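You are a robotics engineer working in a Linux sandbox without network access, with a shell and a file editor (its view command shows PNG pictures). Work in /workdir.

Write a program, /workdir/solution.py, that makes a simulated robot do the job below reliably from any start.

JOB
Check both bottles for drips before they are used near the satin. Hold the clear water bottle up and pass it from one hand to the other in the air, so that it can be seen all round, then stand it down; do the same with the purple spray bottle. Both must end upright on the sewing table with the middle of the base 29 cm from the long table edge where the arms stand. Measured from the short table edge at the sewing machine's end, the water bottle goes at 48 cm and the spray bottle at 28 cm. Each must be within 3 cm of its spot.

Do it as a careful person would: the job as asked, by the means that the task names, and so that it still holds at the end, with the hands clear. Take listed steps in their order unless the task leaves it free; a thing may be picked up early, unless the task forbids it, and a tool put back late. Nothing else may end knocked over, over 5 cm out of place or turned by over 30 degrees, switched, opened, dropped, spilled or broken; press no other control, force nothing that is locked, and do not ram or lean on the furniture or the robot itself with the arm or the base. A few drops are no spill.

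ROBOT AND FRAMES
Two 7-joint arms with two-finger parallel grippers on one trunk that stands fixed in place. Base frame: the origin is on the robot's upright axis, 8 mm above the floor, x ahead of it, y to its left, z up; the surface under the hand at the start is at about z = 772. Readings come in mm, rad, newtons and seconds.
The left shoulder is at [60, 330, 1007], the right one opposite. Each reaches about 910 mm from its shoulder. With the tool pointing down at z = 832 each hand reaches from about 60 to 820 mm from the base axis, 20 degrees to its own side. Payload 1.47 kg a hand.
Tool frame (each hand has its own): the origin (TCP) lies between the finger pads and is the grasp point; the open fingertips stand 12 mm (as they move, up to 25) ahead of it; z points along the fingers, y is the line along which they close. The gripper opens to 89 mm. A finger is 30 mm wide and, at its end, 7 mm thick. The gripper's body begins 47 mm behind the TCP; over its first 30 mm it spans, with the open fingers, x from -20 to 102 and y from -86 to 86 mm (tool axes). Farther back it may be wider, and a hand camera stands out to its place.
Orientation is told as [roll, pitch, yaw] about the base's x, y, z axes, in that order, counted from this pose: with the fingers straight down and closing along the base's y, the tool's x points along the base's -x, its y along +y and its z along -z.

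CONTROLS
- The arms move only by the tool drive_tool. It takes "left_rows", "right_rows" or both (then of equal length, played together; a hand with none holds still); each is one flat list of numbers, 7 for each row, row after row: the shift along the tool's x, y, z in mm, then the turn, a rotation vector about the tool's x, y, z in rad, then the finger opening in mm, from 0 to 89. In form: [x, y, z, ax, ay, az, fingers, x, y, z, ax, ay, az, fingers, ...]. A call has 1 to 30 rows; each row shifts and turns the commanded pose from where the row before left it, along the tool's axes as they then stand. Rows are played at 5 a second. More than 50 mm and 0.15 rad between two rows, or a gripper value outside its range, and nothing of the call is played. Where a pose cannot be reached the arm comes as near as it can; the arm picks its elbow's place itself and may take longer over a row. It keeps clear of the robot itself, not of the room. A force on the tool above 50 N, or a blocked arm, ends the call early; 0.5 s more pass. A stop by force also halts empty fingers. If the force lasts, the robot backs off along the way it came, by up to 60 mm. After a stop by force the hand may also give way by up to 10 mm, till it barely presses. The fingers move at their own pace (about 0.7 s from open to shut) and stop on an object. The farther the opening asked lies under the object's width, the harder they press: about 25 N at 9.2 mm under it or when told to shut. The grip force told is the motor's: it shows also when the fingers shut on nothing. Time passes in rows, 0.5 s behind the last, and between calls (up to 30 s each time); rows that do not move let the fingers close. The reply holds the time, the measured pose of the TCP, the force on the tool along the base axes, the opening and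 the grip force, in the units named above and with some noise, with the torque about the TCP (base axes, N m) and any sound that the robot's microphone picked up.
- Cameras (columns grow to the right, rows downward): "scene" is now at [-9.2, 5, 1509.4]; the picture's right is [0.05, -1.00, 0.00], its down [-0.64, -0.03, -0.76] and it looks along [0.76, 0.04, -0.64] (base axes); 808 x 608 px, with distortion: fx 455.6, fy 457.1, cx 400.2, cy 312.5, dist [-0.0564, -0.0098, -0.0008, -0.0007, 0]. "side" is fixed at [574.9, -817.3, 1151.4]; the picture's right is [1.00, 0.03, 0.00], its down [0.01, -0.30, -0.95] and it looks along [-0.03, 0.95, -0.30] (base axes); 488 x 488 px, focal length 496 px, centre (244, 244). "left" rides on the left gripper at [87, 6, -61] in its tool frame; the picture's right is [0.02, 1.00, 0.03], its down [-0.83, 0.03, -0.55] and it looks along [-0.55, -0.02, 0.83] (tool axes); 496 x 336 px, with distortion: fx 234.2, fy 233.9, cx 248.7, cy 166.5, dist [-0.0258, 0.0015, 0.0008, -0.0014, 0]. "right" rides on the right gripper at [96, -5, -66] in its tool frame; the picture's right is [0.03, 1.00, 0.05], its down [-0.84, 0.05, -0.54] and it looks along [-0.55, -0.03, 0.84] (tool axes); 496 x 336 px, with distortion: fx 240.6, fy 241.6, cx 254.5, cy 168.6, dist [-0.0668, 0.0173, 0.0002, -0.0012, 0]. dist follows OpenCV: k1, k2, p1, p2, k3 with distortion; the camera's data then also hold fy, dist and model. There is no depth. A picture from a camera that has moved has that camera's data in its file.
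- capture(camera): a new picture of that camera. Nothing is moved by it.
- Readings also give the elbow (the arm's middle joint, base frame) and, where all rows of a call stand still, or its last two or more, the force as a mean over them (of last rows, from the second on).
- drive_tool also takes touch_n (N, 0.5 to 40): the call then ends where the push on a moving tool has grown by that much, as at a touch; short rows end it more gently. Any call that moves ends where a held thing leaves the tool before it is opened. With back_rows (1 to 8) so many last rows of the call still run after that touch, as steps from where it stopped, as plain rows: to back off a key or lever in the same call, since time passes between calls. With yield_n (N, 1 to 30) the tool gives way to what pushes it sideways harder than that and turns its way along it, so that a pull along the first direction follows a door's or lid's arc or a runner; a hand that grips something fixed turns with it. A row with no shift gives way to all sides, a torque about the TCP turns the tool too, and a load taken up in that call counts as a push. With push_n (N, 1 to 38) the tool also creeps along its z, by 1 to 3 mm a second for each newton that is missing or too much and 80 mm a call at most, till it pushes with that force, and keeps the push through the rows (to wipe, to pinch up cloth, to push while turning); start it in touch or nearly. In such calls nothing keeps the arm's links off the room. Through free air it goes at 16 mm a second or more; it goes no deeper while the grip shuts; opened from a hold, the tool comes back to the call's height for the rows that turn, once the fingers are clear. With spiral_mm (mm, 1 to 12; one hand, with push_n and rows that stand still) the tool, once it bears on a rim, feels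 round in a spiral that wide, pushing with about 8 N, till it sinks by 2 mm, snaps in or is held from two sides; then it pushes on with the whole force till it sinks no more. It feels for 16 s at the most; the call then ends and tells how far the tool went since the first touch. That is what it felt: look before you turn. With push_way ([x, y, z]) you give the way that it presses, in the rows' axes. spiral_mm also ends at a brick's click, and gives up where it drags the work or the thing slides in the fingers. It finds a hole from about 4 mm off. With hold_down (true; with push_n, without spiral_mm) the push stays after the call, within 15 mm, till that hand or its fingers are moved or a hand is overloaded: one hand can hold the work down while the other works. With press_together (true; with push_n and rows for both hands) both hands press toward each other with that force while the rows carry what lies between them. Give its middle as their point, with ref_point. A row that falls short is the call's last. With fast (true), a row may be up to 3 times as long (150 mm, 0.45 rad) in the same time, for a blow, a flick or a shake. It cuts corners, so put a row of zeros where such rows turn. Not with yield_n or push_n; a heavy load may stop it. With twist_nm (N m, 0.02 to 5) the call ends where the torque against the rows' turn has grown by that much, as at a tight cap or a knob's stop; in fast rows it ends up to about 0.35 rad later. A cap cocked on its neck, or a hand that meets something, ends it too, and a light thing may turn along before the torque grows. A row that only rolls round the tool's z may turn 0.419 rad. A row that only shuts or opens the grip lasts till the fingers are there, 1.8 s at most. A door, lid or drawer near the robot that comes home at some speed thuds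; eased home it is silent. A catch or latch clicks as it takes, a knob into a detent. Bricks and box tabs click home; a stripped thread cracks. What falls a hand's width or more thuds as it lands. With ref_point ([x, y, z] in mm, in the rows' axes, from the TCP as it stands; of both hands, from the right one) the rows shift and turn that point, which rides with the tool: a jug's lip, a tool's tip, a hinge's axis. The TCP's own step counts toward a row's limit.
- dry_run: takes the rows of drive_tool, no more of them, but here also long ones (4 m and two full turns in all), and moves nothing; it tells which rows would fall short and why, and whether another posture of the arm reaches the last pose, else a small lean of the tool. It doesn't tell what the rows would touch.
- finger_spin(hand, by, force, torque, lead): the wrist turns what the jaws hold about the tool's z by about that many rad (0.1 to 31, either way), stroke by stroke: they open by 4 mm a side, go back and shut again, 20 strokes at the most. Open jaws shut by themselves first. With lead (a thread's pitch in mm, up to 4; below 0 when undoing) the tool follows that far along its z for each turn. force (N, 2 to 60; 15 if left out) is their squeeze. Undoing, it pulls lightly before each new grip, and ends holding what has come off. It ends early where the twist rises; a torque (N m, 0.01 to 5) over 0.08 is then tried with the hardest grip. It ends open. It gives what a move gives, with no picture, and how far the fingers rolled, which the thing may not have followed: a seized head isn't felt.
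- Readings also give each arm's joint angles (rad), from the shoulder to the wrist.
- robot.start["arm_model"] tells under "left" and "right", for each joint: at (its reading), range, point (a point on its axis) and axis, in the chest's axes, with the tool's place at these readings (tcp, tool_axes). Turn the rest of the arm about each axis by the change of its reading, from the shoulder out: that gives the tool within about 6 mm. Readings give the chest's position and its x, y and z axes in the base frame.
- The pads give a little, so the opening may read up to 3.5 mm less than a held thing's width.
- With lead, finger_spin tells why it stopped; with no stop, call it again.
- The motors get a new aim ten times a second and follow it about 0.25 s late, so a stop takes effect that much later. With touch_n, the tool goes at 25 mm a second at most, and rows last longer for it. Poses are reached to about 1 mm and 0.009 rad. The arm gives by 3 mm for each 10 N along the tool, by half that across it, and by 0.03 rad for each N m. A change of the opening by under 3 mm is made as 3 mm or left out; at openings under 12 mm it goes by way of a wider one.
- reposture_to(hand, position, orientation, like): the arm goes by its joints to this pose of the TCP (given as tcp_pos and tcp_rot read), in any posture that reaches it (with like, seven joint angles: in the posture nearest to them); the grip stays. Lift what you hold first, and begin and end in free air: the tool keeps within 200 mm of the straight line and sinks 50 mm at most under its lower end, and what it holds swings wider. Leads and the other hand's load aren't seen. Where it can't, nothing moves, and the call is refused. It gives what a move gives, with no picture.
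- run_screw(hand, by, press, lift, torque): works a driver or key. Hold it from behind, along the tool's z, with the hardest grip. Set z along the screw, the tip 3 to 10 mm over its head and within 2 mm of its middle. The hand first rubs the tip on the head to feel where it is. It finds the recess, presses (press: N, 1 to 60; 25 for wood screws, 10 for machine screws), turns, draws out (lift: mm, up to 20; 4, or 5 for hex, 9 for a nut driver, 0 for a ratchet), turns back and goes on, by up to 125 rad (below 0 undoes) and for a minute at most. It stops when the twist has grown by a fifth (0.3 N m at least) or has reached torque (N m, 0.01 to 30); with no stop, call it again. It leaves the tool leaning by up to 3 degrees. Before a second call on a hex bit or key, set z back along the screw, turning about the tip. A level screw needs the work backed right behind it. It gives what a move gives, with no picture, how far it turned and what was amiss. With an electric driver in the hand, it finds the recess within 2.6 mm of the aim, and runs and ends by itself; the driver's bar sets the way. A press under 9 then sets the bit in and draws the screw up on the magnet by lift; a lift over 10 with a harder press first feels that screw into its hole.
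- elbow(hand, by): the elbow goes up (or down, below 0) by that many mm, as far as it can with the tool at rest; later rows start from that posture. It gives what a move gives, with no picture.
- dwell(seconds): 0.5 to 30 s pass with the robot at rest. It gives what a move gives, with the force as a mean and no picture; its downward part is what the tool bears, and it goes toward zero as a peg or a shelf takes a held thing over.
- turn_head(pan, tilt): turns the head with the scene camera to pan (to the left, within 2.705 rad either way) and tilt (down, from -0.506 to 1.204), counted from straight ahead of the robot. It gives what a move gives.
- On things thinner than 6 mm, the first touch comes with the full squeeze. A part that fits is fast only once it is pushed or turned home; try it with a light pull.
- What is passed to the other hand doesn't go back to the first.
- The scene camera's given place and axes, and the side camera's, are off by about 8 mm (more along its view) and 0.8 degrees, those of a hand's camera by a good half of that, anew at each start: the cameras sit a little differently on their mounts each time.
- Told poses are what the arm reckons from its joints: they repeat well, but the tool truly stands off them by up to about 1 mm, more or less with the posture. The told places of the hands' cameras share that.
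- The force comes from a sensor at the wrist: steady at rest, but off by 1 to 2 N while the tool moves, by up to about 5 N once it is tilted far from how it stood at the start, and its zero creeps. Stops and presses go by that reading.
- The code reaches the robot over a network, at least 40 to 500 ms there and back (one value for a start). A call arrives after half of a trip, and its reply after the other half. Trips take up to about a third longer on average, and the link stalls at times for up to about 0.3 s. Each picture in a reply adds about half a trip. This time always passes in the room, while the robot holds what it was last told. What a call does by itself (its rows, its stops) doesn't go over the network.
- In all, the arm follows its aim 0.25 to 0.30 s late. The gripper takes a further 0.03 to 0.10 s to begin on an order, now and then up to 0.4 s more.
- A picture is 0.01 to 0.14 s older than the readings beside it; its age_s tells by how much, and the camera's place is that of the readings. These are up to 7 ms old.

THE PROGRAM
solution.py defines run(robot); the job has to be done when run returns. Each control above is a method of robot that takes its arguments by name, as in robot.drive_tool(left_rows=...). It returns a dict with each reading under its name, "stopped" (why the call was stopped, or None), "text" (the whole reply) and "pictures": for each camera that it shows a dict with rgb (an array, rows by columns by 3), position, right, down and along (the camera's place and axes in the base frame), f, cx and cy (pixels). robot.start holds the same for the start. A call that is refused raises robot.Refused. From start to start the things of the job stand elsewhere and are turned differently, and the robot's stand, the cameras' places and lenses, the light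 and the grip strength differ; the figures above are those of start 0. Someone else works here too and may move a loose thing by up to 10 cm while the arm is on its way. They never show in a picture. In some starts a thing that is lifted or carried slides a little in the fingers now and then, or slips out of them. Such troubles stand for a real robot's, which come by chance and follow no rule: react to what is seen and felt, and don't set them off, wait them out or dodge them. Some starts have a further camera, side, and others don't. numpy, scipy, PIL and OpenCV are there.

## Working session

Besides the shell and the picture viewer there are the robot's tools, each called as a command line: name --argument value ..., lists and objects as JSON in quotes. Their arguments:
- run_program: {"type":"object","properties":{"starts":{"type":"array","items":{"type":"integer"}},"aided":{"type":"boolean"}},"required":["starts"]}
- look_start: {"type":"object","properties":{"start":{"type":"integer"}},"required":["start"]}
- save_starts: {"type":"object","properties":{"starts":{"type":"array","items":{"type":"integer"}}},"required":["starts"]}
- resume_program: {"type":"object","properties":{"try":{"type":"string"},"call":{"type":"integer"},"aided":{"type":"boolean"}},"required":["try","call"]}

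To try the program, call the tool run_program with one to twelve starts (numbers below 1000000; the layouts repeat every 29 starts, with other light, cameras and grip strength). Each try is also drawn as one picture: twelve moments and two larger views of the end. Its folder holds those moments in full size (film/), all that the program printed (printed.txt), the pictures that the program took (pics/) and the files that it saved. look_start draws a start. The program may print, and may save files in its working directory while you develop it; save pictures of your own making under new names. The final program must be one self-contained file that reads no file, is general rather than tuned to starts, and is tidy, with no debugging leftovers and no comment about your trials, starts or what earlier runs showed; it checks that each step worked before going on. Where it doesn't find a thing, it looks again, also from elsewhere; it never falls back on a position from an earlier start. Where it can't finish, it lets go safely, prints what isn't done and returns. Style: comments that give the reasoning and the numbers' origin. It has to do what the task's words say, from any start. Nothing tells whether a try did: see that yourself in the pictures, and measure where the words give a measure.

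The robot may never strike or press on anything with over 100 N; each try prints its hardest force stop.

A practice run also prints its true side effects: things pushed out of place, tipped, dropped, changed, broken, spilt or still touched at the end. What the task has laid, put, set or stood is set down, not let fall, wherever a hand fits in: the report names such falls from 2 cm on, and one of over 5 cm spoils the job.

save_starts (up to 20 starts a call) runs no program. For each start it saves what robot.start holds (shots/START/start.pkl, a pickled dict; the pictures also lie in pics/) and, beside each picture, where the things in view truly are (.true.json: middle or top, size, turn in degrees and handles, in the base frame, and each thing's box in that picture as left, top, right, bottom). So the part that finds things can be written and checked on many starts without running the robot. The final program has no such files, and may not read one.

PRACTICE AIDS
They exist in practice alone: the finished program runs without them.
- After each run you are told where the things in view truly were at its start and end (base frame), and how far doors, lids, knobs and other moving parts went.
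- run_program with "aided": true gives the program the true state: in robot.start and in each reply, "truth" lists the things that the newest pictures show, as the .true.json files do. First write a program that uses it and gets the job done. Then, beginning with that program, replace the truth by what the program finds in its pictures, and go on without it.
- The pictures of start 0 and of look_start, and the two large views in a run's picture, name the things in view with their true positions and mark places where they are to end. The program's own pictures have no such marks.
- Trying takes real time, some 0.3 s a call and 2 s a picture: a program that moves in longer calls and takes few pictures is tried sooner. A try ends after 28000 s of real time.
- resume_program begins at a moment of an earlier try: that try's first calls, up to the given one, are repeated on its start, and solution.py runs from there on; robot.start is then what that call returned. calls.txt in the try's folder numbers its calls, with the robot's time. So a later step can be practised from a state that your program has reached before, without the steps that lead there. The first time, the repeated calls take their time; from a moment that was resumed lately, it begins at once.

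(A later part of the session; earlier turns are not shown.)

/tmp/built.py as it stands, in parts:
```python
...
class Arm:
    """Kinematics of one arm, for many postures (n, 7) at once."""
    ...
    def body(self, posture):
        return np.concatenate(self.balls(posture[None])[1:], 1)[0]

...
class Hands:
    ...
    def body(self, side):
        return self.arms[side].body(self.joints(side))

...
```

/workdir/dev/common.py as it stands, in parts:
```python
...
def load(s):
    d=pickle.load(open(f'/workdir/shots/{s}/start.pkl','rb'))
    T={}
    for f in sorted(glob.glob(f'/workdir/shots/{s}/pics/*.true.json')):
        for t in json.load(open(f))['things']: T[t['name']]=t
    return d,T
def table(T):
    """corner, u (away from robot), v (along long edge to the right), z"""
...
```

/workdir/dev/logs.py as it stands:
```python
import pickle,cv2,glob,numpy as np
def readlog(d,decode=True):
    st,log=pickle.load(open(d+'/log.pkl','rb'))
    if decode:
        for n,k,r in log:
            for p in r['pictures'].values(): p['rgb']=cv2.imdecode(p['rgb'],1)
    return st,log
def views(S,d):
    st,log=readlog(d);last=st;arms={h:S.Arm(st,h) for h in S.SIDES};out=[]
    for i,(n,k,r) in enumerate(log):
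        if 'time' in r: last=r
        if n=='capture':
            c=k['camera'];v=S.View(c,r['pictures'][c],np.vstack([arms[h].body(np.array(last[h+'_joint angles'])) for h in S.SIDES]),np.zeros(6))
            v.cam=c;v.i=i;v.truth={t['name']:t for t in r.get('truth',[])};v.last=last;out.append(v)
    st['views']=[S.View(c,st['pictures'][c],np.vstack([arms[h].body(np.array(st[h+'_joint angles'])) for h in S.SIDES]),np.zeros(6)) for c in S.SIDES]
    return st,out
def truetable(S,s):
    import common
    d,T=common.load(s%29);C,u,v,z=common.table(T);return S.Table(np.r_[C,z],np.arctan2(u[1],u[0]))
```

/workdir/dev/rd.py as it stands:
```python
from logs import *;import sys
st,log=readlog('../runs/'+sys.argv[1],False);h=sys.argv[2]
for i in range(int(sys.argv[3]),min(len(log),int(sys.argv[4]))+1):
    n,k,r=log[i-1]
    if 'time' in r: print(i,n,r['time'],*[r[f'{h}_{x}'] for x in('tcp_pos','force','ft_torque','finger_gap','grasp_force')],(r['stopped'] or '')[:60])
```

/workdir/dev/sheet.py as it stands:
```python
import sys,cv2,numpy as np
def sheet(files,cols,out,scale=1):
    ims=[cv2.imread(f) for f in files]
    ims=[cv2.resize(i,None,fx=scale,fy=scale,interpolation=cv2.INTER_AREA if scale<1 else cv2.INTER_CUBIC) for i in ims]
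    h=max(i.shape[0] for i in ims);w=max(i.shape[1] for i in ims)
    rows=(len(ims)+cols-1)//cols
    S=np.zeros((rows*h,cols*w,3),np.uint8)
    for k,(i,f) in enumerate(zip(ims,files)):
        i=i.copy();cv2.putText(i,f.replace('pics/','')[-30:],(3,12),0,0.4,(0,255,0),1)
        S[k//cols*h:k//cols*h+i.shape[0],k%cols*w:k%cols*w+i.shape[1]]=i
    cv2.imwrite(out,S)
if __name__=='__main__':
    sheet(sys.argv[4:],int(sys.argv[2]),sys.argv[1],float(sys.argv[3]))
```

run_program --starts '[13,14,15,16,17,18,19,20,21,22]'

```text
start 13: the program ran to its end; ended at 162 s after 113 calls; force stops 0; side effects: none; picture: runs/007_start13/film.png
truly, at the start (base frame, mm): water bottle middle [770.0, 113.0, 877.0], turned 95.0 degrees; table behind the tape measure top [531.0, 6.0, 776.0], turned 95.0 degrees; small spray bottle middle [305.0, 132.0, 893.0], turned 95.0 degrees; small spray bottle trigger middle [308.0, 100.0, 963.0], turned to -0.0 degrees (shut 0.0, open 20.0); upper satin facing middle [558.0, 289.0, 777.0], its own corners [[629.0, 214.0, 777.0], [614.0, 375.0, 777.0], [487.0, 364.0, 777.0], [501.0, 203.0, 777.0]], 100% lying open; lower satin facing middle [558.0, 287.0, 776.0], its own corners [[635.0, 209.0, 776.0], [619.0, 378.0, 776.0], [481.0, 366.0, 776.0], [496.0, 197.0, 776.0]], 100% lying open; lid middle [770.0, 113.0, 974.0], turned 95.0 degrees
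truly, at the end (base frame, mm): water bottle middle [528.0, -94.0, 877.0], turned 105.0 degrees; table behind the tape measure top [531.0, 6.0, 776.0], turned 95.0 degrees; small spray bottle middle [507.0, 99.0, 893.0], turned 60.0 degrees; lid middle [528.0, -94.0, 974.0], turned 105.0 degrees; small spray bottle trigger middle [491.0, 71.0, 963.0], turned to -0.0 degrees (shut 0.0, open 20.0); upper satin facing middle [558.0, 289.0, 777.0], its own corners [[629.0, 214.0, 777.0], [614.0, 375.0, 777.0], [487.0, 364.0, 777.0], [501.0, 203.0, 777.0]], 100% lying open; lower satin facing middle [558.0, 287.0, 776.0], its own corners [[635.0, 209.0, 776.0], [619.0, 378.0, 776.0], [481.0, 366.0, 776.0], [496.0, 197.0, 776.0]], 100% lying open
truly, parts that move: small spray bottle trigger turns from 0 (shut) to 20 (open) degrees: -0 at the start, -0 to -0 on the way, -0 at the end; presser foot lever turns from 0 (shut) to 50 (open) degrees: 0 at the start, 0 to 0 on the way, 0 at the end

start 14: the program ran to its end; ended at 178 s after 120 calls; force stops 0; side effects: none; picture: runs/007_start14/film.png
truly, at the start (base frame, mm): water bottle middle [816.0, -54.0, 878.0], turned 84.0 degrees; table behind the tape measure top [561.0, -114.0, 777.0], turned 84.0 degrees; small spray bottle middle [458.0, 160.0, 893.0], turned 84.0 degrees; small spray bottle trigger middle [454.0, 129.0, 964.0], turned to -0.0 degrees (shut 0.0, open 20.0); upper satin facing middle [641.0, 159.0, 778.0], its own corners [[697.0, 72.0, 778.0], [712.0, 233.0, 778.0], [586.0, 247.0, 778.0], [569.0, 86.0, 778.0]], 100% lying open; lower satin facing middle [641.0, 158.0, 777.0], its own corners [[701.0, 66.0, 777.0], [719.0, 235.0, 777.0], [580.0, 249.0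, 777.0], [563.0, 80.0, 777.0]], 100% lying open
truly, at the end (base frame, mm): water bottle middle [540.0, -212.0, 878.0], turned -1.0 degrees; table behind the tape measure top [561.0, -114.0, 777.0], turned 84.0 degrees; small spray bottle middle [570.0, -24.0, 893.0], turned 135.0 degrees; lid middle [540.0, -212.0, 975.0], turned -1.0 degrees; small spray bottle trigger middle [593.0, -47.0, 964.0], turned to -0.0 degrees (shut 0.0, open 20.0)
truly, parts that move: small spray bottle trigger turns from 0 (shut) to 20 (open) degrees: -0 at the start, -0 to -0 on the way, -0 at the end; presser foot lever turns from 0 (shut) to 50 (open) degrees: 0 at the start, 0 to 0 on the way, 0 at the end

start 15: the program ran to its end; ended at 245 s after 173 calls; force stops 0; side effects: none; picture: runs/007_start15/film.png
truly, at the start (base frame, mm): water bottle middle [748.0, 57.0, 891.0], turned 92.0 degrees; table behind the tape measure top [504.0, -38.0, 790.0], turned 92.0 degrees; small spray bottle middle [350.0, 288.0, 901.0], turned 92.0 degrees; small spray bottle trigger middle [351.0, 258.0, 968.0], turned to -0.0 degrees (shut 0.0, open 20.0); glitter sleeve piece middle [705.0, -437.0, 791.0], its own corners [[852.0, -695.0, 793.0], [826.0, -474.0, 791.0], [558.0, -267.0, 791.0], [552.0, -422.0, 792.0]], 100% lying open; glitter edged snippet middle [750.0, -355.0, 790.0], its own corners [[755.0, -384.0, 790.0], [776.0, -344.0, 790.0], [724.0, -348.0, 790.0], [736.0, -378.0, 790.0]], 100% lying open; black crepe offcut middle [586.0, -529.0, 790.0], its own corners [[693.0, -519.0, 790.0], [663.0, -458.0, 790.0], [541.0, -426.0, 790.0], [511.0, -663.0, 790.0]], 100% lying open; upper satin facing middle [545.0, 244.0, 791.0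], its own corners [[612.0, 165.0, 791.0], [604.0, 327.0, 791.0], [477.0, 322.0, 791.0], [484.0, 160.0, 791.0]], 100% lying open; lower satin facing middle [545.0, 242.0, 790.0], its own corners [[617.0, 159.0, 790.0], [610.0, 329.0, 790.0], [471.0, 324.0, 790.0], [478.0, 154.0, 790.0]], 100% lying open; tape measure middle [700.0, -77.0, 795.0], its own corners [[906.0, -319.0, 793.0], [769.0, 13.0, 790.0], [767.0, 14.0, 809.0], [895.0, -335.0, 791.0]], 79% lying open; lid middle [748.0, 57.0, 988.0], turned 92.0 degrees
truly, at the end (base frame, mm): water bottle middle [493.0, -137.0, 891.0], turned 103.0 degrees; table behind the tape measure top [504.0, -38.0, 790.0], turned 92.0 degrees; small spray bottle middle [490.0, 58.0, 901.0], turned 135.0 degrees; lid middle [493.0, -137.0, 988.0], turned 103.0 degrees; small spray bottle trigger middle [512.0, 37.0, 968.0], turned to -0.0 degrees (shut 0.0, open 20.0); upper satin facing middle [545.0, 244.0, 791.0], its own corners [[612.0, 165.0, 791.0], [604.0, 327.0, 791.0], [477.0, 322.0, 791.0], [484.0, 160.0, 791.0]], 100% lying open; lower satin facing middle [545.0, 242.0, 790.0], its own corners [[617.0, 159.0, 790.0], [610.0, 329.0, 790.0], [471.0, 324.0, 790.0], [478.0, 154.0, 790.0]], 100% lying open
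truly, parts that move: small spray bottle trigger turns from 0 (shut) to 20 (open) degrees: -0 at the start, -0 to -0 on the way, -0 at the end; presser foot lever turns from 0 (shut) to 50 (open) degrees: 0 at the start, 0 to 0 on the way, 0 at the end; presser foot slides from 0 (shut) to 8 (open) mm: 0 at the start, 0 to 0 on the way, 0 at the end

start 16: the program ran to its end; ended at 178 s after 117 calls; force stops 0; side effects: none; picture: runs/007_start16/film.png
truly, at the start (base frame, mm): water bottle middle [845.0, 31.0, 875.0], turned 88.0 degrees; table behind the tape measure top [595.0, -46.0, 774.0], turned 88.0 degrees; small spray bottle middle [457.0, 294.0, 892.0], turned 88.0 degrees; small spray bottle trigger middle [456.0, 262.0, 963.0], turned to -0.0 degrees (shut 0.0, open 20.0); lid middle [845.0, 31.0, 972.0], turned 88.0 degrees; tape measure middle [788.0, -99.0, 779.0], its own corners [[974.0, -357.0, 777.0], [863.0, -15.0, 774.0], [861.0, -14.0, 793.0], [962.0, -371.0, 775.0]], 79% lying open
truly, at the end (base frame, mm): water bottle middle [579.0, -145.0, 875.0], turned -17.0 degrees; table behind the tape measure top [595.0, -46.0, 774.0], turned 88.0 degrees; small spray bottle middle [593.0, 51.0, 892.0], turned 150.0 degrees; lid middle [579.0, -145.0, 972.0], turned -17.0 degrees; small spray bottle trigger middle [621.0, 35.0, 963.0], turned to -0.0 degrees (shut 0.0, open 20.0)
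truly, parts that move: small spray bottle trigger turns from 0 (shut) to 20 (open) degrees: -0 at the start, -0 to -0 on the way, -0 at the end; presser foot slides from 0 (shut) to 8 (open) mm: 0 at the start, 0 to 0 on the way, 0 at the end; presser foot lever turns from 0 (shut) to 50 (open) degrees: 0 at the start, 0 to 0 on the way, 0 at the end

start 17: the program ran to its end; ended at 247 s after 164 calls; force stops 0; side effects: none; picture: runs/007_start17/film.png
truly, at the start (base frame, mm): water bottle middle [812.0, 78.0, 874.0], turned 85.0 degrees; table behind the tape measure top [558.0, 16.0, 772.0], turned 85.0 degrees; small spray bottle middle [532.0, 116.0, 887.0], turned 85.0 degrees; small spray bottle trigger middle [529.0, 84.0, 957.0], turned to -0.0 degrees (shut 0.0, open 20.0); upper satin facing middle [635.0, 290.0, 773.0], its own corners [[692.0, 203.0, 773.0], [706.0, 364.0, 773.0], [579.0, 376.0, 773.0], [564.0, 215.0, 773.0]], 100% lying open; lower satin facing middle [636.0, 288.0, 773.0], its own corners [[696.0, 197.0, 773.0], [712.0, 366.0, 773.0], [574.0, 379.0, 773.0], [558.0, 210.0, 773.0]], 100% lying open; tape measure middle [747.0, -48.0, 778.0], its own corners [[919.0, -316.0, 775.0], [827.0, 32.0, 773.0], [825.0, 32.0, 791.0], [906.0, -330.0, 774.0]], 79% lying open; black crepe offcut middle [574.0, -482.0, 773.0], its own corners [[681.0, -486.0, 773.0], [660.0, -422.0, 773.0], [543.0, -374.0, 773.0], [482.0, -604.0, 773.0]], 100% lying open; glitter sleeve piece middle [704.0, -407.0, 774.0], its own corners [[816.0, -681.0, 775.0], [819.0, -459.0, 773.0], [581.0, -218.0, 773.0], [555.0, -370.0, 775.0]], 100% lying open; glitter edged snippet middle [760.0, -331.0, 773.0], its own corners [[761.0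, -361.0, 773.0], [787.0, -323.0, 773.0], [735.0, -321.0, 773.0], [742.0, -352.0, 773.0]], 100% lying open
truly, at the end (base frame, mm): water bottle middle [539.0, -80.0, 874.0], turned 94.0 degrees; table behind the tape measure top [558.0, 16.0, 772.0], turned 85.0 degrees; small spray bottle middle [564.0, 112.0, 887.0], turned 149.0 degrees; lid middle [539.0, -80.0, 971.0], turned 94.0 degrees; small spray bottle trigger middle [591.0, 96.0, 957.0], turned to -0.0 degrees (shut 0.0, open 20.0)
truly, parts that move: small spray bottle trigger turns from 0 (shut) to 20 (open) degrees: -0 at the start, -0 to -0 on the way, -0 at the end; presser foot lever turns from 0 (shut) to 50 (open) degrees: 0 at the start, 0 to 0 on the way, 0 at the end

start 18: the program ran to its end; ended at 171 s after 107 calls; force stops 0; side effects: none; picture: runs/007_start18/film.png
truly, at the start (base frame, mm): water bottle middle [796.0, 78.0, 876.0], turned 93.0 degrees; table behind the tape measure top [553.0, -21.0, 774.0], turned 93.0 degrees; small spray bottle middle [367.0, 135.0, 889.0], turned 93.0 degrees; small spray bottle trigger middle [368.0, 104.0, 958.0], turned to -0.0 degrees (shut 0.0, open 20.0); upper satin facing middle [590.0, 262.0, 775.0], its own corners [[658.0, 184.0, 775.0], [649.0, 346.0, 775.0], [522.0, 339.0, 775.0], [531.0, 178.0, 775.0]], 100% lying open; lower satin facing middle [591.0, 260.0, 775.0], its own corners [[664.0, 178.0, 775.0], [655.0, 348.0, 775.0], [516.0, 341.0, 775.0], [525.0, 172.0, 775.0]], 100% lying open
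truly, at the end (base frame, mm): water bottle middle [547.0, -121.0, 876.0], turned 78.0 degrees; table behind the tape measure top [553.0, -21.0, 774.0], turned 93.0 degrees; small spray bottle middle [537.0, 70.0, 889.0], turned 90.0 degrees; lid middle [547.0, -121.0, 973.0], turned 78.0 degrees; small spray bottle trigger middle [537.0, 39.0, 958.0], turned to -0.0 degrees (shut 0.0, open 20.0)
truly, parts that move: small spray bottle trigger turns from 0 (shut) to 20 (open) degrees: -0 at the start, -0 to -0 on the way, -0 at the end; presser foot lever turns from 0 (shut) to 50 (open) degrees: 0 at the start, 0 to 0 on the way, 0 at the end; presser foot slides from 0 (shut) to 8 (open) mm: 0 at the start, 0 to 0 on the way, 0 at the end

start 19: the program ran to its end; ended at 180 s after 120 calls; force stops 0; side effects: none; picture: runs/007_start19/film.png
truly, at the start (base frame, mm): water bottle middle [850.0, -47.0, 880.0], turned 84.0 degrees; table behind the tape measure top [595.0, -106.0, 779.0], turned 84.0 degrees; small spray bottle middle [527.0, 232.0, 894.0], turned 84.0 degrees; small spray bottle trigger middle [524.0, 201.0, 964.0], turned to -0.0 degrees (shut 0.0, open 20.0)
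truly, at the end (base frame, mm): water bottle middle [572.0, -206.0, 880.0], turned 169.0 degrees; table behind the tape measure top [595.0, -106.0, 779.0], turned 84.0 degrees; small spray bottle middle [603.0, -14.0, 894.0], turned 134.0 degrees; lid middle [572.0, -206.0, 977.0], turned 169.0 degrees; small spray bottle trigger middle [625.0, -37.0, 964.0], turned to -0.0 degrees (shut 0.0, open 20.0)
truly, parts that move: small spray bottle trigger turns from 0 (shut) to 20 (open) degrees: -0 at the start, -0 to -0 on the way, -0 at the end; presser foot slides from 0 (shut) to 8 (open) mm: 0 at the start, 0 to 0 on the way, 0 at the end

start 20: the program ran to its end; ended at 211 s after 115 calls; force stops 0; side effects: none; picture: runs/007_start20/film.png
truly, at the start (base frame, mm): water bottle middle [819.0, -83.0, 885.0], turned 89.0 degrees; table behind the tape measure top [569.0, -164.0, 783.0], turned 89.0 degrees; small spray bottle middle [512.0, 134.0, 892.0], turned 89.0 degrees; small spray bottle trigger middle [511.0, 105.0, 957.0], turned to -0.0 degrees (shut 0.0, open 20.0); upper satin facing middle [627.0, 115.0, 784.0], its own corners [[689.0, 33.0, 784.0], [692.0, 195.0, 784.0], [565.0, 198.0, 784.0], [561.0, 36.0, 784.0]], 100% lying open; lower satin facing middle [627.0, 113.0, 784.0], its own corners [[694.0, 27.0, 784.0], [698.0, 197.0, 784.0], [559.0, 200.0, 784.0], [555.0, 30.0, 784.0]], 100% lying open
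truly, at the end (base frame, mm): water bottle middle [552.0, -262.0, 885.0], turned 163.0 degrees; table behind the tape measure top [569.0, -164.0, 783.0], turned 89.0 degrees; small spray bottle middle [561.0, -66.0, 892.0], turned 119.0 degrees; lid middle [552.0, -262.0, 982.0], turned 163.0 degrees; small spray bottle trigger middle [576.0, -92.0, 957.0], turned to -0.0 degrees (shut 0.0, open 20.0)
truly, parts that move: small spray bottle trigger turns from 0 (shut) to 20 (open) degrees: -0 at the start, -0 to -0 on the way, -0 at the end; presser foot slides from 0 (shut) to 8 (open) mm: 0 at the start, 0 to 0 on the way, 0 at the end; presser foot lever turns from 0 (shut) to 50 (open) degrees: 0 at the start, 0 to 0 on the way, 0 at the end

start 21: the program ran to its end; ended at 160 s after 109 calls; force stops 0; side effects: none; picture: runs/007_start21/film.png
truly, at the start (base frame, mm): water bottle middle [745.0, 105.0, 872.0], turned 92.0 degrees; table behind the tape measure top [500.0, 11.0, 771.0], turned 92.0 degrees; small spray bottle middle [300.0, 156.0, 889.0], turned 92.0 degrees; small spray bottle trigger middle [301.0, 123.0, 961.0], turned to -0.0 degrees (shut 0.0, open 20.0); upper satin facing middle [543.0, 293.0, 772.0], its own corners [[609.0, 214.0, 772.0], [603.0, 376.0, 772.0], [476.0, 372.0, 772.0], [481.0, 210.0, 772.0]], 100% lying open; lower satin facing middle [543.0, 291.0, 771.0], its own corners [[615.0, 208.0, 771.0], [609.0, 378.0, 771.0], [470.0, 374.0, 771.0], [476.0, 204.0, 771.0]], 100% lying open; lid middle [745.0, 105.0, 969.0], turned 92.0 degrees; tape measure middle [696.0, -29.0, 776.0], its own corners [[899.0, -273.0, 774.0], [765.0, 61.0, 771.0], [763.0, 61.0, 790.0], [888.0,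 -288.0, 772.0]], 79% lying open; dark trimming middle [699.0, 104.0, 771.0], its own corners [[707.0, 93.0, 771.0], [700.0, 119.0, 771.0], [689.0, 108.0, 771.0], [689.0, 96.0, 771.0]], 100% lying open; glitter trimming middle [748.0, 162.0, 772.0], its own corners [[760.0, 135.0, 771.0], [779.0, 175.0, 771.0], [722.0, 182.0, 771.0], [722.0, 152.0, 771.0]], 100% lying open; white paper slip middle [787.0, 261.0, 771.0], its own corners [[869.0, 218.0, 771.0], [852.0, 330.0, 771.0], [703.0, 315.0, 771.0], [727.0, 182.0, 773.0]], 100% lying open; glitter sleeve piece middle [698.0, -389.0, 772.0], its own corners [[843.0, -648.0, 774.0], [819.0, -427.0, 772.0], [552.0, -218.0, 772.0], [545.0, -372.0, 773.0]], 100% lying open; glitter edged snippet middle [744.0, -307.0, 771.0], its own corners [[748.0, -337.0, 771.0], [769.0, -296.0, 771.0], [717.0, -300.0, 771.0], [729.0, -331.0, 771.0]], 100% lying open; black crepe offcut middle [578.0, -480.0, 771.0], its own corners [[685.0, -471.0, 771.0], [656.0, -410.0, 771.0], [533.0, -377.0, 771.0], [502.0, -613.0, 771.0]], 100% lying open; phone middle [816.0, 335.0, 780.0], turned 92.0 degrees; phone wallet case middle [813.0, 343.0, 773.0], turned 92.0 degrees
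truly, at the end (base frame, mm): water bottle middle [489.0, -90.0, 872.0], turned 111.0 degrees; table behind the tape measure top [500.0, 11.0, 771.0], turned 92.0 degrees; small spray bottle middle [483.0, 106.0, 889.0], turned 90.0 degrees; lid middle [489.0, -90.0, 969.0], turned 111.0 degrees; small spray bottle trigger middle [483.0, 73.0, 961.0], turned to -0.0 degrees (shut 0.0, open 20.0); upper satin facing middle [543.0, 293.0, 772.0], its own corners [[609.0, 214.0, 772.0], [603.0, 376.0, 772.0], [476.0, 372.0, 772.0], [481.0, 210.0, 772.0]], 100% lying open; lower satin facing middle [543.0, 291.0, 771.0], its own corners [[615.0, 208.0, 771.0], [609.0, 378.0, 771.0], [470.0, 374.0, 771.0], [476.0, 204.0, 771.0]], 100% lying open
truly, parts that move: small spray bottle trigger turns from 0 (shut) to 20 (open) degrees: -0 at the start, -0 to -0 on the way, -0 at the end; presser foot lever turns from 0 (shut) to 50 (open) degrees: 0 at the start, 0 to 0 on the way, 0 at the end

start 22: the program ran to its end; ended at 218 s after 153 calls; force stops 0; side effects: none; picture: runs/007_start22/film.png
truly, at the start (base frame, mm): water bottle middle [805.0, 39.0, 880.0], turned 92.0 degrees; table behind the tape measure top [562.0, -57.0, 778.0], turned 92.0 degrees; small spray bottle middle [299.0, 155.0, 890.0], turned 92.0 degrees; small spray bottle trigger middle [300.0, 124.0, 958.0], turned to -0.0 degrees (shut 0.0, open 20.0); upper satin facing middle [602.0, 225.0, 779.0], its own corners [[669.0, 146.0, 779.0], [662.0, 308.0, 779.0], [535.0, 303.0, 779.0], [541.0, 142.0, 779.0]], 100% lying open; lower satin facing middle [602.0, 223.0, 779.0], its own corners [[675.0, 141.0, 779.0], [668.0, 311.0, 779.0], [529.0,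 305.0, 779.0], [536.0, 136.0, 779.0]], 100% lying open
truly, at the end (base frame, mm): water bottle middle [552.0, -156.0, 880.0], turned 78.0 degrees; table behind the tape measure top [562.0, -57.0, 778.0], turned 92.0 degrees; small spray bottle middle [538.0, 34.0, 890.0], turned 60.0 degrees; lid middle [552.0, -156.0, 977.0], turned 78.0 degrees; small spray bottle trigger middle [523.0, 8.0, 958.0], turned to -0.0 degrees (shut 0.0, open 20.0)
truly, parts that move: small spray bottle trigger turns from 0 (shut) to 20 (open) degrees: -0 at the start, -0 to -0 on the way, -0 at the end; presser foot lever turns from 0 (shut) to 50 (open) degrees: 0 at the start, 0 to 0 on the way, 0 at the end
```

```bash
cd /workdir; ls runs/007_start15/film | head -20; head -c 300 runs/007_start15/printed.txt; cat > dev/ev.py <<'E'
"""lines: start wx wy sx sy syaw  (true end places from the report)"""
import sys,numpy as np,common
for l in sys.stdin:
    if not l.strip(): continue
    s,wx,wy,sx,sy,a=map(float,l.split());d,T=common.load(int(s)%29);C,u,v,z=common.table(T);a=np.radians(a)
    e=lambda p,g:np.linalg.norm(np.array([(p-C)@u,(p-C)@v])-g)
    print(int(s),'water %.0f spray base %.0f (box middle %.0f)'%(e(np.array([wx,wy]),(290,480)),e(np.array([sx+8.5*np.cos(a),sy+8.5*np.sin(a)]),(290,280)),e(np.array([sx,sy]),(290,280))))
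E
cd dev; python ev.py <<'E'
13 528 -94 507 99 60
14 540 -212 570 -24 135
15 493 -137 490 58 135
16 579 -145 593 51 150
17 539 -80 564 112 149
18 547 -121 537 70 90
19 572 -206 603 -14 134
20 552 -262 561 -66 119
21 489 -90 483 106 90
22 552 -156 538 34 60
E
cd ..; for s in 15 17 22; do echo == $s; grep -v "by as much as" runs/007_start$s/out.txt | cut -c1-150 | tail -n +10; done; grep -h -e regard -e "lower off" runs/007_*/out.txt | tr '\n' ';'
```

```text
00_0s.png
01_23s.png
02_44s.png
03_58s.png
04_78s.png
05_97s.png
06_112s.png
07_137s.png
08_172s.png
09_184s.png
10_218s.png
11_245s.png
13 water 3 spray base 4 (box middle 5)
14 water 4 spray base 9 (box middle 17)
15 water 1 spray base 3 (box middle 5)
16 water 2 spray base 2 (box middle 10)
17 water 5 spray base 4 (box middle 12)
18 water 3 spray base 4 (box middle 9)
19 water 3 spray base 7 (box middle 15)
20 water 2 spray base 5 (box middle 5)
21 water 1 spray base 4 (box middle 5)
22 water 2 spray base 1 (box middle 10)
== 15
  grasp right water bottle 53.6 59 21.3 [ 1.6 -0.5 -2.2]
  lower off -0.0
  search water bottle 3 1.15/0.27 [ 490.7 -137.9  793.5] [0. 0.] 1.000 1.0s
  search spray bottle 3 2.56/0.00 [348.1 296.2 793.5] [-87.9   0. ] 0.970 0.6s
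  search spray bottle 3 1.78/0.00 [311.6 275.3 841. ] [-50.7 104.3] 0.970 1.2s
PLAN t=106.0 plan_pass spray bottle [('left', 51), ('right', 55)] (array([250., 280.]), 160) 1.3s
  search spray bottle 3 2.09/0.00 [348.5 293.8 793.5] [-88.9   0. ] 0.966 0.9s
  search spray bottle 3 1.96/0.00 [349.5 294.2 793.5] [-88.   0.] 0.970 0.8s
  grasp left spray bottle 23.7 24 27.9 [ 0.6 -0.5 -0.1]
REFUSED reposture_to it found no way there; nothing moved
With the spray bottle: reposture_to was refused: it found no way there; nothing moved.
   [96 drive_tool t=138.3] right hand out of reach, approached as far as the arm can: row 3 (row 3: the arm would meet the other arm; short by 13.0 mm
   [98 drive_tool t=146.7] left hand out of reach, approached as far as the arm can: row 30 (row 30: the arm would meet the other arm; short by 3.0 mm
   [99 drive_tool t=147.5] left hand out of reach, approached as far as the arm can: row 1 (row 1: the arm would meet the other arm; short by 5.0 mm a
   [100 drive_tool t=148.3] left hand out of reach, approached as far as the arm can: row 1 (row 1: the arm would meet the other arm; short by 5.0 mm 
   [101 drive_tool t=149.1] left hand out of reach, approached as far as the arm can: row 1 (row 1: the arm would meet the other arm; short by 5.0 mm 
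   [102 drive_tool t=149.9] left hand out of reach, approached as far as the arm can: row 1 (row 1: the arm would meet the other arm; short by 5.0 mm 
   [103 drive_tool t=150.7] left hand out of reach, approached as far as the arm can: row 1 (row 1: the arm would meet the other arm; short by 5.0 mm 
   [104 drive_tool t=151.5] left hand out of reach, approached as far as the arm can: row 1 (row 1: the arm would meet the other arm; short by 5.0 mm 
   [105 drive_tool t=152.3] left hand out of reach, approached as far as the arm can: row 1 (row 1: the arm would meet the other arm; short by 5.0 mm 
   [106 drive_tool t=153.1] left hand out of reach, approached as far as the arm can: row 1 (row 1: the arm would meet the other arm; short by 5.0 mm 
   [107 drive_tool t=153.9] left hand out of reach, approached as far as the arm can: row 1 (row 1: the arm would meet the other arm; short by 5.0 mm 
   [108 drive_tool t=154.7] left hand out of reach, approached as far as the arm can: row 1 (row 1: the arm would meet the other arm; short by 5.0 mm 
   [109 drive_tool t=155.5] left hand out of reach, approached as far as the arm can: row 1 (row 1: the arm would meet the other arm; short by 5.0 mm 
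   [110 drive_tool t=156.3] left hand out of reach, approached as far as the arm can: row 1 (row 1: the arm would meet the other arm; short by 5.0 mm 
  search water bottle 3 0.85/0.31 [ 490.  -136.8  793.5] [0. 0.] 1.000 1.2s
  search spray bottle 3 2.51/0.00 [444.2  61.5 793.5] [-19.2   0. ] 0.959 0.8s
  search spray bottle 3 1.59/0.00 [435.5  30.6 834.7] [-12.8 100.2] 0.970 1.1s
PLAN t=173.8 plan_pass spray bottle [('left', 74), ('right', 54)] (array([250., 280.]), 160) 1.4s
  search spray bottle 3 2.23/0.00 [446.7  61.4 793.5] [-18.2   0. ] 0.959 0.9s
  search spray bottle 3 2.11/0.00 [446.4  60.8 793.5] [-17.1   0. ] 0.963 0.8s
  grasp left spray bottle 23.7 24 28.2 [-0.4  0.   0.8]
  grasp right spray bottle 49.7 51 28.3 [ 0.3  2.1 -4. ]
  lower off 0.2
  search water bottle 3 1.04/0.29 [ 491.1 -137.9  793.5] [0. 0.] 1.000 1.5s
  search spray bottle 3 2.52/0.00 [483.9  62.4 793.5] [-46.1   0. ] 0.959 0.9s
  search spray bottle 3 1.59/0.00 [472.1  28.2 827.3] [-17.9  95.6] 0.959 1.2s
The water bottle was passed and is on its spot.
The spray bottle was passed and is on its spot.
== 17
  lower off -0.4
  search water bottle 3 1.01/0.29 [540.6 -80.4 772.8] [0. 0.] 1.000 1.2s
  search spray bottle 3 2.46/0.00 [534.5 123.5 772.8] [-97.6   0. ] 0.978 0.7s
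  search spray bottle 3 1.61/0.00 [561.7 180.2 817.7] [ -4.3 102.6] 0.974 1.1s
PLAN t=100.9 plan_pass spray bottle [('left', 54), ('right', 34)] (array([250., 380.]), 160) 1.4s
  search spray bottle 3 1.94/0.00 [531.7 123.7 772.8] [-92.1   0. ] 0.993 0.9s
  search spray bottle 3 2.10/0.00 [532.1 122.7 772.8] [-94.3   0. ] 0.981 0.7s
  grasp left spray bottle 24.3 24 25.9 [-0.4 -0.7  0.3]
   [79 drive_tool t=118.9] stopped in row 6 (left hand): the held thing left the tool; the commanded pose is now the measured one
With the spray bottle: the left hand stopped: stopped in row 6 (left hand): the held thing left the tool; the commanded pose is now the measured one.
  search water bottle 3 1.01/0.30 [540.6 -80.4 772.8] [0. 0.] 1.000 1.1s
  search spray bottle 3 2.46/0.00 [532.6 124.6 772.8] [-95.4   0. ] 0.981 0.8s
  search spray bottle 3 1.62/0.00 [560.4 182.8 819.1] [ -4.3 103.5] 0.978 1.1s
PLAN t=129.3 plan_pass spray bottle None None 1.8s
PLAN t=129.3 plan_move spray bottle [('left', 102)] (array([290., 280.]), 0) 0.5s
  search spray bottle 3 1.88/0.00 [530.4 123.9 772.8] [-93.1   0. ] 0.989 0.8s
  search spray bottle 3 1.90/0.00 [531.1 124.  772.8] [-94.3   0. ] 0.985 0.9s
  grasp left spray bottle 24.8 25 26.2 [0.  0.  0.2]
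  lower off 0.5
  search water bottle 3 1.02/0.29 [540.6 -80.4 772.8] [0. 0.] 1.000 1.1s
  search spray bottle 3 2.51/0.00 [556.8 119.1 772.8] [-108.1    0. ] 0.978 0.7s
  search spray bottle 3 1.61/0.00 [519.8 115.  800.1] [-82.2  91.1] 0.981 0.8s
PLAN t=168.6 plan_pass spray bottle [('left', 49), ('right', 49)] (array([250., 380.]), 160) 1.4s
   posture off 0.18
  search spray bottle 3 1.96/0.00 [556.6 120.3 772.8] [-106.1    0. ] 0.985 0.8s
  search spray bottle 3 1.93/0.00 [556.9 119.4 772.8] [-107.1    0. ] 0.974 0.7s
  grasp left spray bottle 24.3 24 26.1 [-0.5  0.6  0.5]
  grasp right spray bottle 51.5 52 25.6 [-2.   2.1  1.3]
  lower off 0.4
  search water bottle 3 1.09/0.33 [542.3 -81.5 772.8] [0. 0.] 1.000 1.4s
  search spray bottle 3 2.43/0.00 [560.6 114.4 772.8] [-30.   0.] 0.981 0.9s
  search spray bottle 3 1.50/0.00 [551.9  89.4 796. ] [-25.7  88.6] 0.978 0.9s
The water bottle was passed and is on its spot.
The spray bottle was passed and is on its spot.
== 22
  grasp right water bottle 53.5 59 22.0 [-0.5 -0.2 -0.2]
  lower off 3.3
  search water bottle 3 1.09/0.28 [ 551.6 -156.1  779.5] [0. 0.] 1.000 1.0s
  search spray bottle 3 2.49/0.00 [298.6 163.6 779.5] [-90.   0.] 0.974 0.7s
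  search spray bottle 3 1.61/0.00 [273.  104.4 803.1] [172.8  88.9] 0.974 0.8s
PLAN t=92.1 plan_pass spray bottle [('right', 49), ('left', 49)] (array([250., 380.]), 160) 2.7s
  search spray bottle 3 2.12/0.00 [298.4 162.5 779.5] [-86.8   0. ] 0.974 0.7s
  search spray bottle 3 2.27/0.00 [299.1 163.3 779.5] [-87.9   0. ] 0.981 0.7s
  grasp right spray bottle 24.1 24 28.4 [-0.5 -0.2  0.2]
   [80 drive_tool t=111.0] stopped in row 6 (right hand): the held thing left the tool; the commanded pose is now the measured one
With the spray bottle: the right hand stopped: stopped in row 6 (right hand): the held thing left the tool; the commanded pose is now the measured one
   [84 drive_tool t=118.1] right hand out of reach, approached as far as the arm can: row 6 (row 6: the arm is stretched; short by 5.0 mm and 0.0 rad)
  search water bottle 3 1.09/0.28 [ 552.  -156.1  779.5] [0. 0.] 1.000 1.1s
  search spray bottle 3 2.49/0.00 [297.3 163.5 779.5] [-91.2   0. ] 0.974 0.8s
  search spray bottle 3 1.61/0.00 [272.4 105.2 803.1] [173.6  88.9] 0.974 0.8s
PLAN t=124.4 plan_pass spray bottle [('right', 49), ('left', 49)] (array([250., 380.]), 160) 1.1s
  search spray bottle 3 2.16/0.00 [297.  162.9 779.5] [-87.9   0. ] 0.978 0.7s
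  search spray bottle 3 2.26/0.00 [297.8 163.1 779.5] [-88.9   0. ] 0.978 0.7s
  grasp right spray bottle 24.1 24 27.3 [-0.9 -0.4  0.1]
   [102 drive_tool t=143.1] stopped in row 6 (right hand): the held thing left the tool; the commanded pose is now the measured one
With the spray bottle: the right hand stopped: stopped in row 6 (right hand): the held thing left the tool; the commanded pose is now the measured one
  search water bottle 3 1.11/0.28 [ 551.6 -156.1  779.5] [0. 0.] 1.000 1.2s
  search spray bottle 3 2.49/0.00 [296.5 163.6 779.5] [-91.2   0. ] 0.974 0.9s
  search spray bottle 3 1.61/0.00 [270.3 104.  801.7] [172.8  88. ] 0.974 0.9s
PLAN t=155.7 plan_pass spray bottle [('right', 49), ('left', 49)] (array([250., 380.]), 160) 1.3s
  search spray bottle 3 2.12/0.00 [296.3 163.4 779.5] [-87.9   0. ] 0.978 0.8s
  search spray bottle 3 2.25/0.00 [297.2 163.3 779.5] [-88.9   0. ] 0.981 0.8s
  grasp right spray bottle 24.1 24 27.7 [-0.9  0.1 -0.3]
  grasp left spray bottle 50.1 52 28.1 [ 0.1 -2.  -0.1]
  lower off 1.1
  search water bottle 3 1.02/0.33 [ 552.4 -156.4  779.5] [0. 0.] 1.000 1.1s
  search spray bottle 3 2.54/0.00 [543.1  41.9 779.5] [-121.1    0. ] 0.955 0.8s
  search spray bottle 3 1.67/0.00 [506.6  44.6 818.8] [-89.3  98.9] 0.974 1.0s
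The water bottle was passed and is on its spot.
The spray bottle was passed and is on its spot.
  lower off 7.4;  lower off 0.0;  lower off -0.7;  regard left spray bottle [-2.5  0.  -2.7] [-0.  -3.4  0. ];  lower off 2.3;  lower off -0.0;  lower off 0.2;  lower off 0.3;  regard right spray bottle [ 3.9  0.  -3.7] [-0.   1.5 -0. ];  lower off 4.5;  lower off -0.4;  lower off 0.5;  lower off 0.4;  lower off 0.1;  lower off -0.8;  lower off 1.1;  regard left spray bottle [ -1.5  -0.  -10.8] [ 0.  -3.2  0. ];  lower off 8.7;  lower off 1.4;  lower off 2.1;  lower off -0.1;  lower off -1.4;  lower off 3.3;  lower off 1.1;
```

```bash
cd /workdir/dev; python rd.py 007_start22 right 78 82;python rd.py 007_start22 right 100 104; python rd.py 007_start22 right 120 126; python rd.py 007_start17 left 77 81; echo; python rd.py 007_start15 left 88 100;python rd.py 007_start15 left 109 113; python rd.py 007_start15 right 86 97; grep -B3 "left the tool" ../runs/005_start{1,9}/out.txt | cut -c1-200; grep -n reposture ../runs/007_start15/calls.txt | cut -c1-330| sed -n 36,46p; grep "lower off [78]" ../runs/007*/out.txt
```

```text
78 drive_tool 107.7 [298.5, 167.3, 991.4] [-0.2, -0.2, 0.0] [0.03, -0.04, -0.01] 88.8 0.1 
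79 drive_tool 109.5 [298.5, 167.3, 991.6] [-0.5, -0.2, 0.2] [0.01, -0.05, 0.0] 24.1 28.4 
80 drive_tool 111.0 [299.4, 167.0, 1085.0] [-0.3, -0.3, 0.6] [0.02, -0.05, -0.02] 10.4 0.1 stopped in row 6 (right hand): the held thing left the tool;
81 dwell 112.2 [299.3, 166.9, 1085.2] [-0.3, -0.3, 0.1] [0.03, -0.04, -0.01] 10.4 0.1 
82 drive_tool 114.0 [299.2, 166.9, 1085.2] [-0.3, -0.2, 0.0] [0.02, -0.04, -0.01] 88.8 0.1 
100 drive_tool 139.8 [296.7, 167.3, 991.1] [-0.4, 0.0, -0.3] [-0.01, -0.05, -0.01] 88.8 0.1 
101 drive_tool 141.6 [297.5, 167.3, 992.0] [-0.9, -0.4, 0.1] [-0.01, -0.08, -0.02] 24.1 27.3 
102 drive_tool 143.1 [298.0, 166.8, 1085.6] [-0.4, -0.2, 0.0] [0.04, -0.05, -0.02] 8.7 0.0 stopped in row 6 (right hand): the held thing left the tool;
103 dwell 144.4 [298.0, 166.8, 1085.5] [-0.5, -0.2, -0.2] [0.03, -0.08, -0.02] 8.7 0.0 
104 drive_tool 146.2 [298.0, 166.8, 1085.5] [-0.4, -0.2, 0.0] [0.02, -0.06, -0.02] 88.8 0.0 
123 drive_tool 172.2 [296.8, 167.6, 991.7] [-0.4, -0.3, -0.1] [0.05, -0.06, -0.01] 88.8 0.0 
124 drive_tool 174.0 [297.1, 167.3, 992.2] [-0.9, 0.1, -0.3] [0.02, -0.09, -0.02] 24.1 27.7 
125 drive_tool 175.8 [296.8, 167.4, 1091.7] [-0.3, -0.1, -5.5] [0.05, -0.04, -0.02] 24.1 27.7 
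126 drive_tool 180.0 [509.4, -54.6, 1153.0] [-0.4, -0.2, -5.5] [0.06, -0.08, -0.01] 24.1 27.5 
77 drive_tool 115.3 [532.9, 126.2, 986.2] [-0.6, 0.2, 0.1] [-0.02, -0.06, 0.07] 88.8 0.1 
78 drive_tool 117.2 [533.3, 126.2, 986.3] [-0.4, -0.7, 0.3] [0.03, -0.12, 0.04] 24.3 25.9 
79 drive_tool 118.9 [532.7, 127.0, 1084.8] [-0.3, -0.2, 0.5] [0.07, -0.02, 0.03] 9.6 0.2 stopped in row 6 (left hand): the held thing left the tool; 
80 dwell 120.2 [532.7, 127.0, 1084.8] [-0.5, 0.0, -0.1] [0.0, -0.04, 0.05] 9.6 0.2 
81 drive_tool 122.1 [532.7, 127.0, 1084.8] [-0.5, 0.0, 0.1] [0.01, -0.05, 0.05] 88.8 0.1 

88 drive_tool 126.6 [443.0, 63.3, 1164.5] [0.1, -0.2, -5.6] [0.01, 0.02, 0.02] 23.7 28.0 
89 reposture_to 128.3 [442.9, 63.7, 1164.5] [-0.1, -0.2, -5.1] [0.02, 0.02, 0.01] 23.7 27.8 
90 reposture_to 129.8 [442.9, 63.7, 1164.5] [0.0, -0.3, -5.4] [0.04, 0.02, 0.03] 23.7 27.9 
91 reposture_to 131.3 [442.8, 63.6, 1164.5] [-0.1, -0.2, -5.2] [0.03, 0.02, 0.03] 23.7 28.5 
92 reposture_to 132.9 [443.0, 63.5, 1164.5] [0.0, -0.3, -5.2] [0.03, 0.02, 0.03] 23.7 27.6 
93 reposture_to 134.6 [442.9, 63.5, 1164.5] [-0.1, -0.3, -5.4] [0.02, 0.0, 0.04] 23.7 27.8 
94 dwell 135.9 [442.9, 63.5, 1164.5] [-0.1, -0.3, -5.4] [0.03, 0.01, 0.03] 23.7 27.8 
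95 drive_tool 137.1 [442.9, 63.5, 1164.5] [0.0, -0.2, -5.4] [0.02, 0.02, 0.03] 23.7 28.3 
96 drive_tool 138.3 [442.9, 63.5, 1164.5] [0.0, -0.3, -5.4] [0.03, 0.01, 0.04] 23.7 27.7 
97 drive_tool 140.1 [442.9, 63.4, 1164.5] [0.0, -0.3, -5.3] [0.03, 0.02, 0.03] 23.7 28.4 
98 drive_tool 146.7 [442.6, 62.7, 1020.2] [-0.1, -0.1, -5.2] [0.01, 0.02, 0.03] 23.7 28.1 
99 drive_tool 147.5 [442.7, 62.7, 1020.6] [-0.1, -0.1, -5.2] [0.0, 0.01, 0.03] 23.7 28.3 
100 drive_tool 148.3 [442.7, 62.7, 1020.5] [-0.1, -0.2, -5.1] [0.01, 0.01, 0.02] 23.7 27.3 
109 drive_tool 155.5 [442.7, 62.7, 1020.5] [-0.1, -0.2, -5.0] [0.02, 0.01, 0.03] 23.7 27.9 
110 drive_tool 156.3 [442.7, 62.7, 1020.5] [-0.1, -0.1, -5.1] [0.01, 0.01, 0.03] 23.7 27.8 
111 drive_tool 158.1 [442.8, 62.9, 1020.5] [0.1, -0.2, 0.0] [0.01, 0.03, 0.01] 88.9 0.1 
112 drive_tool 160.3 [413.3, 73.6, 1105.8] [0.2, -0.4, -0.1] [0.05, 0.03, 0.02] 88.9 0.1 
113 drive_tool 162.1 [414.0, 74.3, 1205.7] [0.3, -0.4, 0.0] [0.04, 0.05, 0.02] 88.9 0.1 
86 drive_tool 121.0 [408.4, -255.7, 1170.8] [1.3, -0.7, -2.5] [0.36, -0.02, 0.2] 88.4 0.1 
87 drive_tool 122.8 [408.5, -255.7, 1170.8] [1.1, -0.9, -2.4] [0.36, -0.04, 0.18] 88.4 0.0 
88 drive_tool 126.6 [408.6, -255.6, 1170.8] [1.4, -0.6, -2.2] [0.32, 0.0, 0.21] 88.4 0.0 
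89 reposture_to 128.3 [318.3, -154.1, 1016.6] [-0.1, -2.1, 0.0] [0.24, 0.02, -0.16] 88.4 0.0 
90 reposture_to 129.8 [236.0, -135.4, 939.0] [-1.8, -1.3, 0.5] [0.19, -0.25, -0.07] 88.4 0.0 
91 reposture_to 131.3 [204.5, -80.3, 907.5] [-1.1, 0.7, -0.9] [-0.13, -0.15, 0.12] 88.4 0.0 
92 reposture_to 132.9 [273.3, -59.0, 936.7] [-0.7, 1.8, -2.1] [-0.34, -0.24, -0.02] 88.4 0.1 
93 reposture_to 134.6 [329.0, 16.1, 982.4] [-0.3, 2.0, -3.2] [-0.33, -0.42, -0.18] 88.4 0.2 
94 dwell 135.9 [328.9, 15.7, 982.3] [0.0, 1.9, -3.5] [-0.33, -0.44, -0.18] 88.4 0.1 
95 drive_tool 137.1 [328.9, 15.7, 982.3] [0.0, 2.1, -3.5] [-0.34, -0.44, -0.21] 88.4 0.0 
96 drive_tool 138.3 [316.9, 23.6, 987.2] [-0.3, 2.3, -2.9] [-0.3, -0.4, -0.22] 88.4 0.1 
97 drive_tool 140.1 [316.1, 23.4, 1087.4] [0.3, 1.9, -3.4] [-0.32, -0.41, -0.21] 88.4 0.0 
../runs/005_start1/out.txt-standoff t 117.5 [485.0, 250.0, 902.0] 83.0 0 ('l', 88.8, 0.0, [-0.3, -0.1, 0.0]) ('r', 88.8, 0.1, [-2.1, -3.7, -0.5])
../runs/005_start1/out.txt-at t 121.1 [485.0, 250.0, 902.0] 83.0 0 ('l', 88.8, 0.0, [-0.4, 0.0, 0.2]) ('r', 88.8, 0.2, [-2.0, -3.8, -0.5])
../runs/005_start1/out.txt-gripped t 123.7 [485.0, 250.0, 902.0] 83.0 0 ('l', 25.5, 23.8, [-0.8, 0.1, 0.2]) ('r', 88.8, 0.1, [-2.2, -4.1, -0.7])
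../runs/005_start1/out.txt:   [85 drive_tool t=126.3] stopped in row 7 (left hand): the held thing left the tool; the commanded pose is now the measured one
--
../runs/005_start9/out.txt-standoff t 106.0 [311.0, 144.0, 892.0] 86.0 0 ('l', 88.8, 0.1, [1.1, -1.3, 1.1]) ('r', 88.8, 0.2, [-0.1, -0.1, -0.2])
../runs/005_start9/out.txt-at t 110.3 [311.0, 144.0, 892.0] 86.0 0 ('l', 88.8, 0.1, [1.0, -1.4, 1.0]) ('r', 88.8, 0.0, [-0.4, -0.2, -0.1])
../runs/005_start9/out.txt-gripped t 112.9 [311.0, 144.0, 892.0] 86.0 0 ('l', 88.8, 0.1, [1.2, -1.3, 1.0]) ('r', 22.1, 19.8, [-0.4, -0.2, 0.4])
../runs/005_start9/out.txt:   [79 drive_tool t=115.2] stopped in row 6 (right hand): the held thing left the tool; the commanded pose is now the measured one
91:91 131.3 s reposture_to
92:92 132.9 s reposture_to
93:93 134.6 s reposture_to
114:114 163.5 s reposture_to
115:115 164.9 s reposture_to
116:116 166.4 s reposture_to
117:117 168.0 s reposture_to
118:118 169.4 s reposture_to
119:119 170.9 s reposture_to
120:120 172.3 s reposture_to
121:121 173.8 s reposture_to
../runs/007_start13/out.txt:  lower off 7.4
../runs/007_start19/out.txt:  lower off 8.7
```

```bash
cd /workdir/runs; ls 007_start22/film 007_start22/pics | grep png | tr '\n' ' '; python ../dev/sheet.py /tmp/a.png 2 0.8 007_start15/film/07_137s.png 007_start15/film/09_184s.png 007_start15/film/10_218s.png $(ls 007_start22/film/0[67]* | head -1)
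```

```text
00_0s.png 01_22s.png 02_38s.png 03_57s.png 04_76s.png 05_99s.png 06_111s.png 07_132s.png 08_152s.png 09_169s.png 10_194s.png 11_218s.png 000_left.png 000_right.png 000_scene.png 000_side.png 009_scene.png 010_left.png 011_right.png 014_left.png 017_right.png 023_left.png 024_right.png 030_scene.png 031_left.png 032_right.png 036_scene.png 037_left.png 038_right.png 040_scene.png 041_left.png 042_right.png 052_scene.png 053_left.png 054_right.png 064_scene.png 065_left.png 066_right.png 077_scene.png 078_left.png 079_right.png 083_scene.png 084_left.png 085_right.png 087_scene.png 088_left.png 089_right.png 103_scene.png 104_left.png 105_right.png 109_scene.png 110_left.png 111_right.png 113_scene.png 114_left.png 115_right.png 128_scene.png 129_left.png 130_right.png 135_scene.png 136_left.png 137_right.png 139_scene.png 140_left.png 141_right.png 149_scene.png 150_left.png 151_right.png 161_scene.png 162_left.png 163_right.png 173_scene.png 174_left.png 175_right.png 
```

View /tmp/a.png

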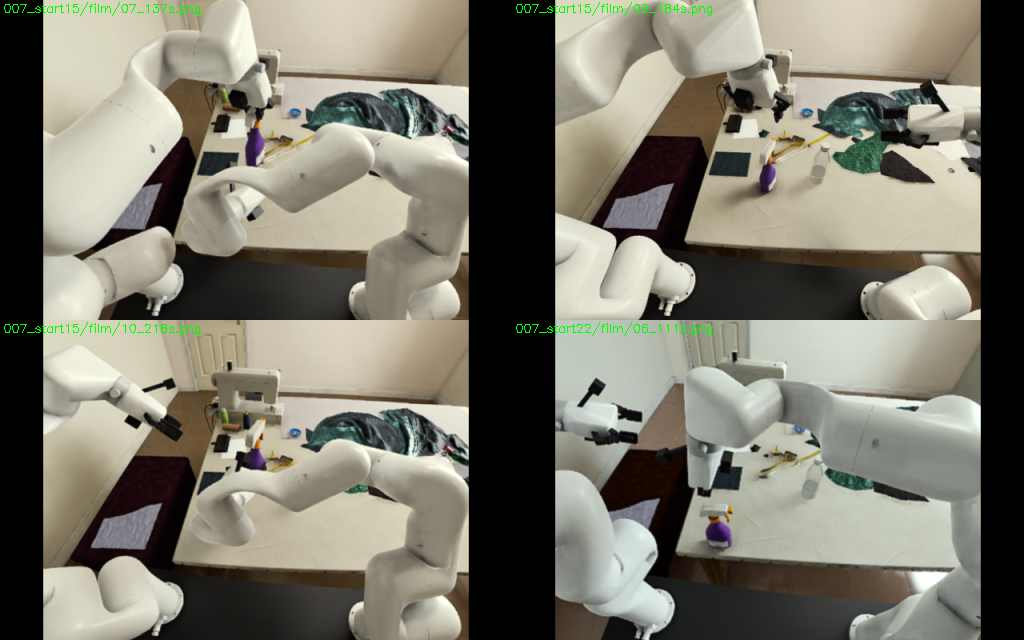

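```bash
cd /workdir/dev; cat > t3.py <<'E'
from logs import *;from mk import *;S=mod();import glob
st,log=readlog('../runs/007_start15',False);A={h:S.Arm(st,h) for h in S.SIDES}
def gap(r,A):
    a,b=[A[h].body(np.array(r[h+'_joint angles']))[6:] for h in S.SIDES];D=np.linalg.norm(a[:,None,:3]-b[None,:,:3],axis=2)-a[:,None,3]-b[None,:,3]
    return round(D.min()),tuple(map(int,np.unravel_index(D.argmin(),D.shape)))
for i in (93,96,97,98,105): print(i,gap(log[i-1][2],A))
for d in sorted(glob.glob('../runs/00[567]*')):
    st,log=readlog(d,False);A={h:S.Arm(st,h) for h in S.SIDES}
    print(d[-11:],min(gap(r,A) for n,k,r in log if 'time' in r),end='; ')
E
python t3.py; grep -h "out of reach" ../runs/00[567]*/out.txt | grep -v "other arm" | cut -c1-200
```

```text
93 (83, (20, 10))
96 (73, (20, 10))
97 (-7, (15, 12))
98 (-27, (15, 12))
105 (-27, (15, 12))
/005_start1 (70, (6, 6)); 005_start10 (69, (6, 6)); 005_start11 (68, (6, 6)); 005_start12 (70, (6, 6)); /005_start2 (69, (6, 6)); /005_start3 (29, (15, 13)); /005_start4 (29, (8, 6)); /005_start5 (71, (6, 6)); /005_start6 (61, (20, 6)); /005_start7 (70, (6, 6)); /005_start8 (69, (6, 6)); /005_start9 (64, (6, 6)); /006_start1 (73, (6, 6)); 006_start11 (73, (6, 6)); /006_start8 (58, (0, 6)); 007_start13 (69, (6, 6)); 007_start14 (59, (0, 6)); 007_start15 (-27, (15, 12)); 007_start16 (69, (6, 6)); 007_start17 (49, (8, 6)); 007_start18 (71, (6, 6)); 007_start19 (55, (0, 6)); 007_start20 (26, (8, 6)); 007_start21 (71, (6, 6)); 007_start22 (71, (6, 6));    [84 drive_tool t=118.1] right hand out of reach, approached as far as the arm can: row 6 (row 6: the arm is stretched; short by 5.0 mm and 0.0 rad)
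```

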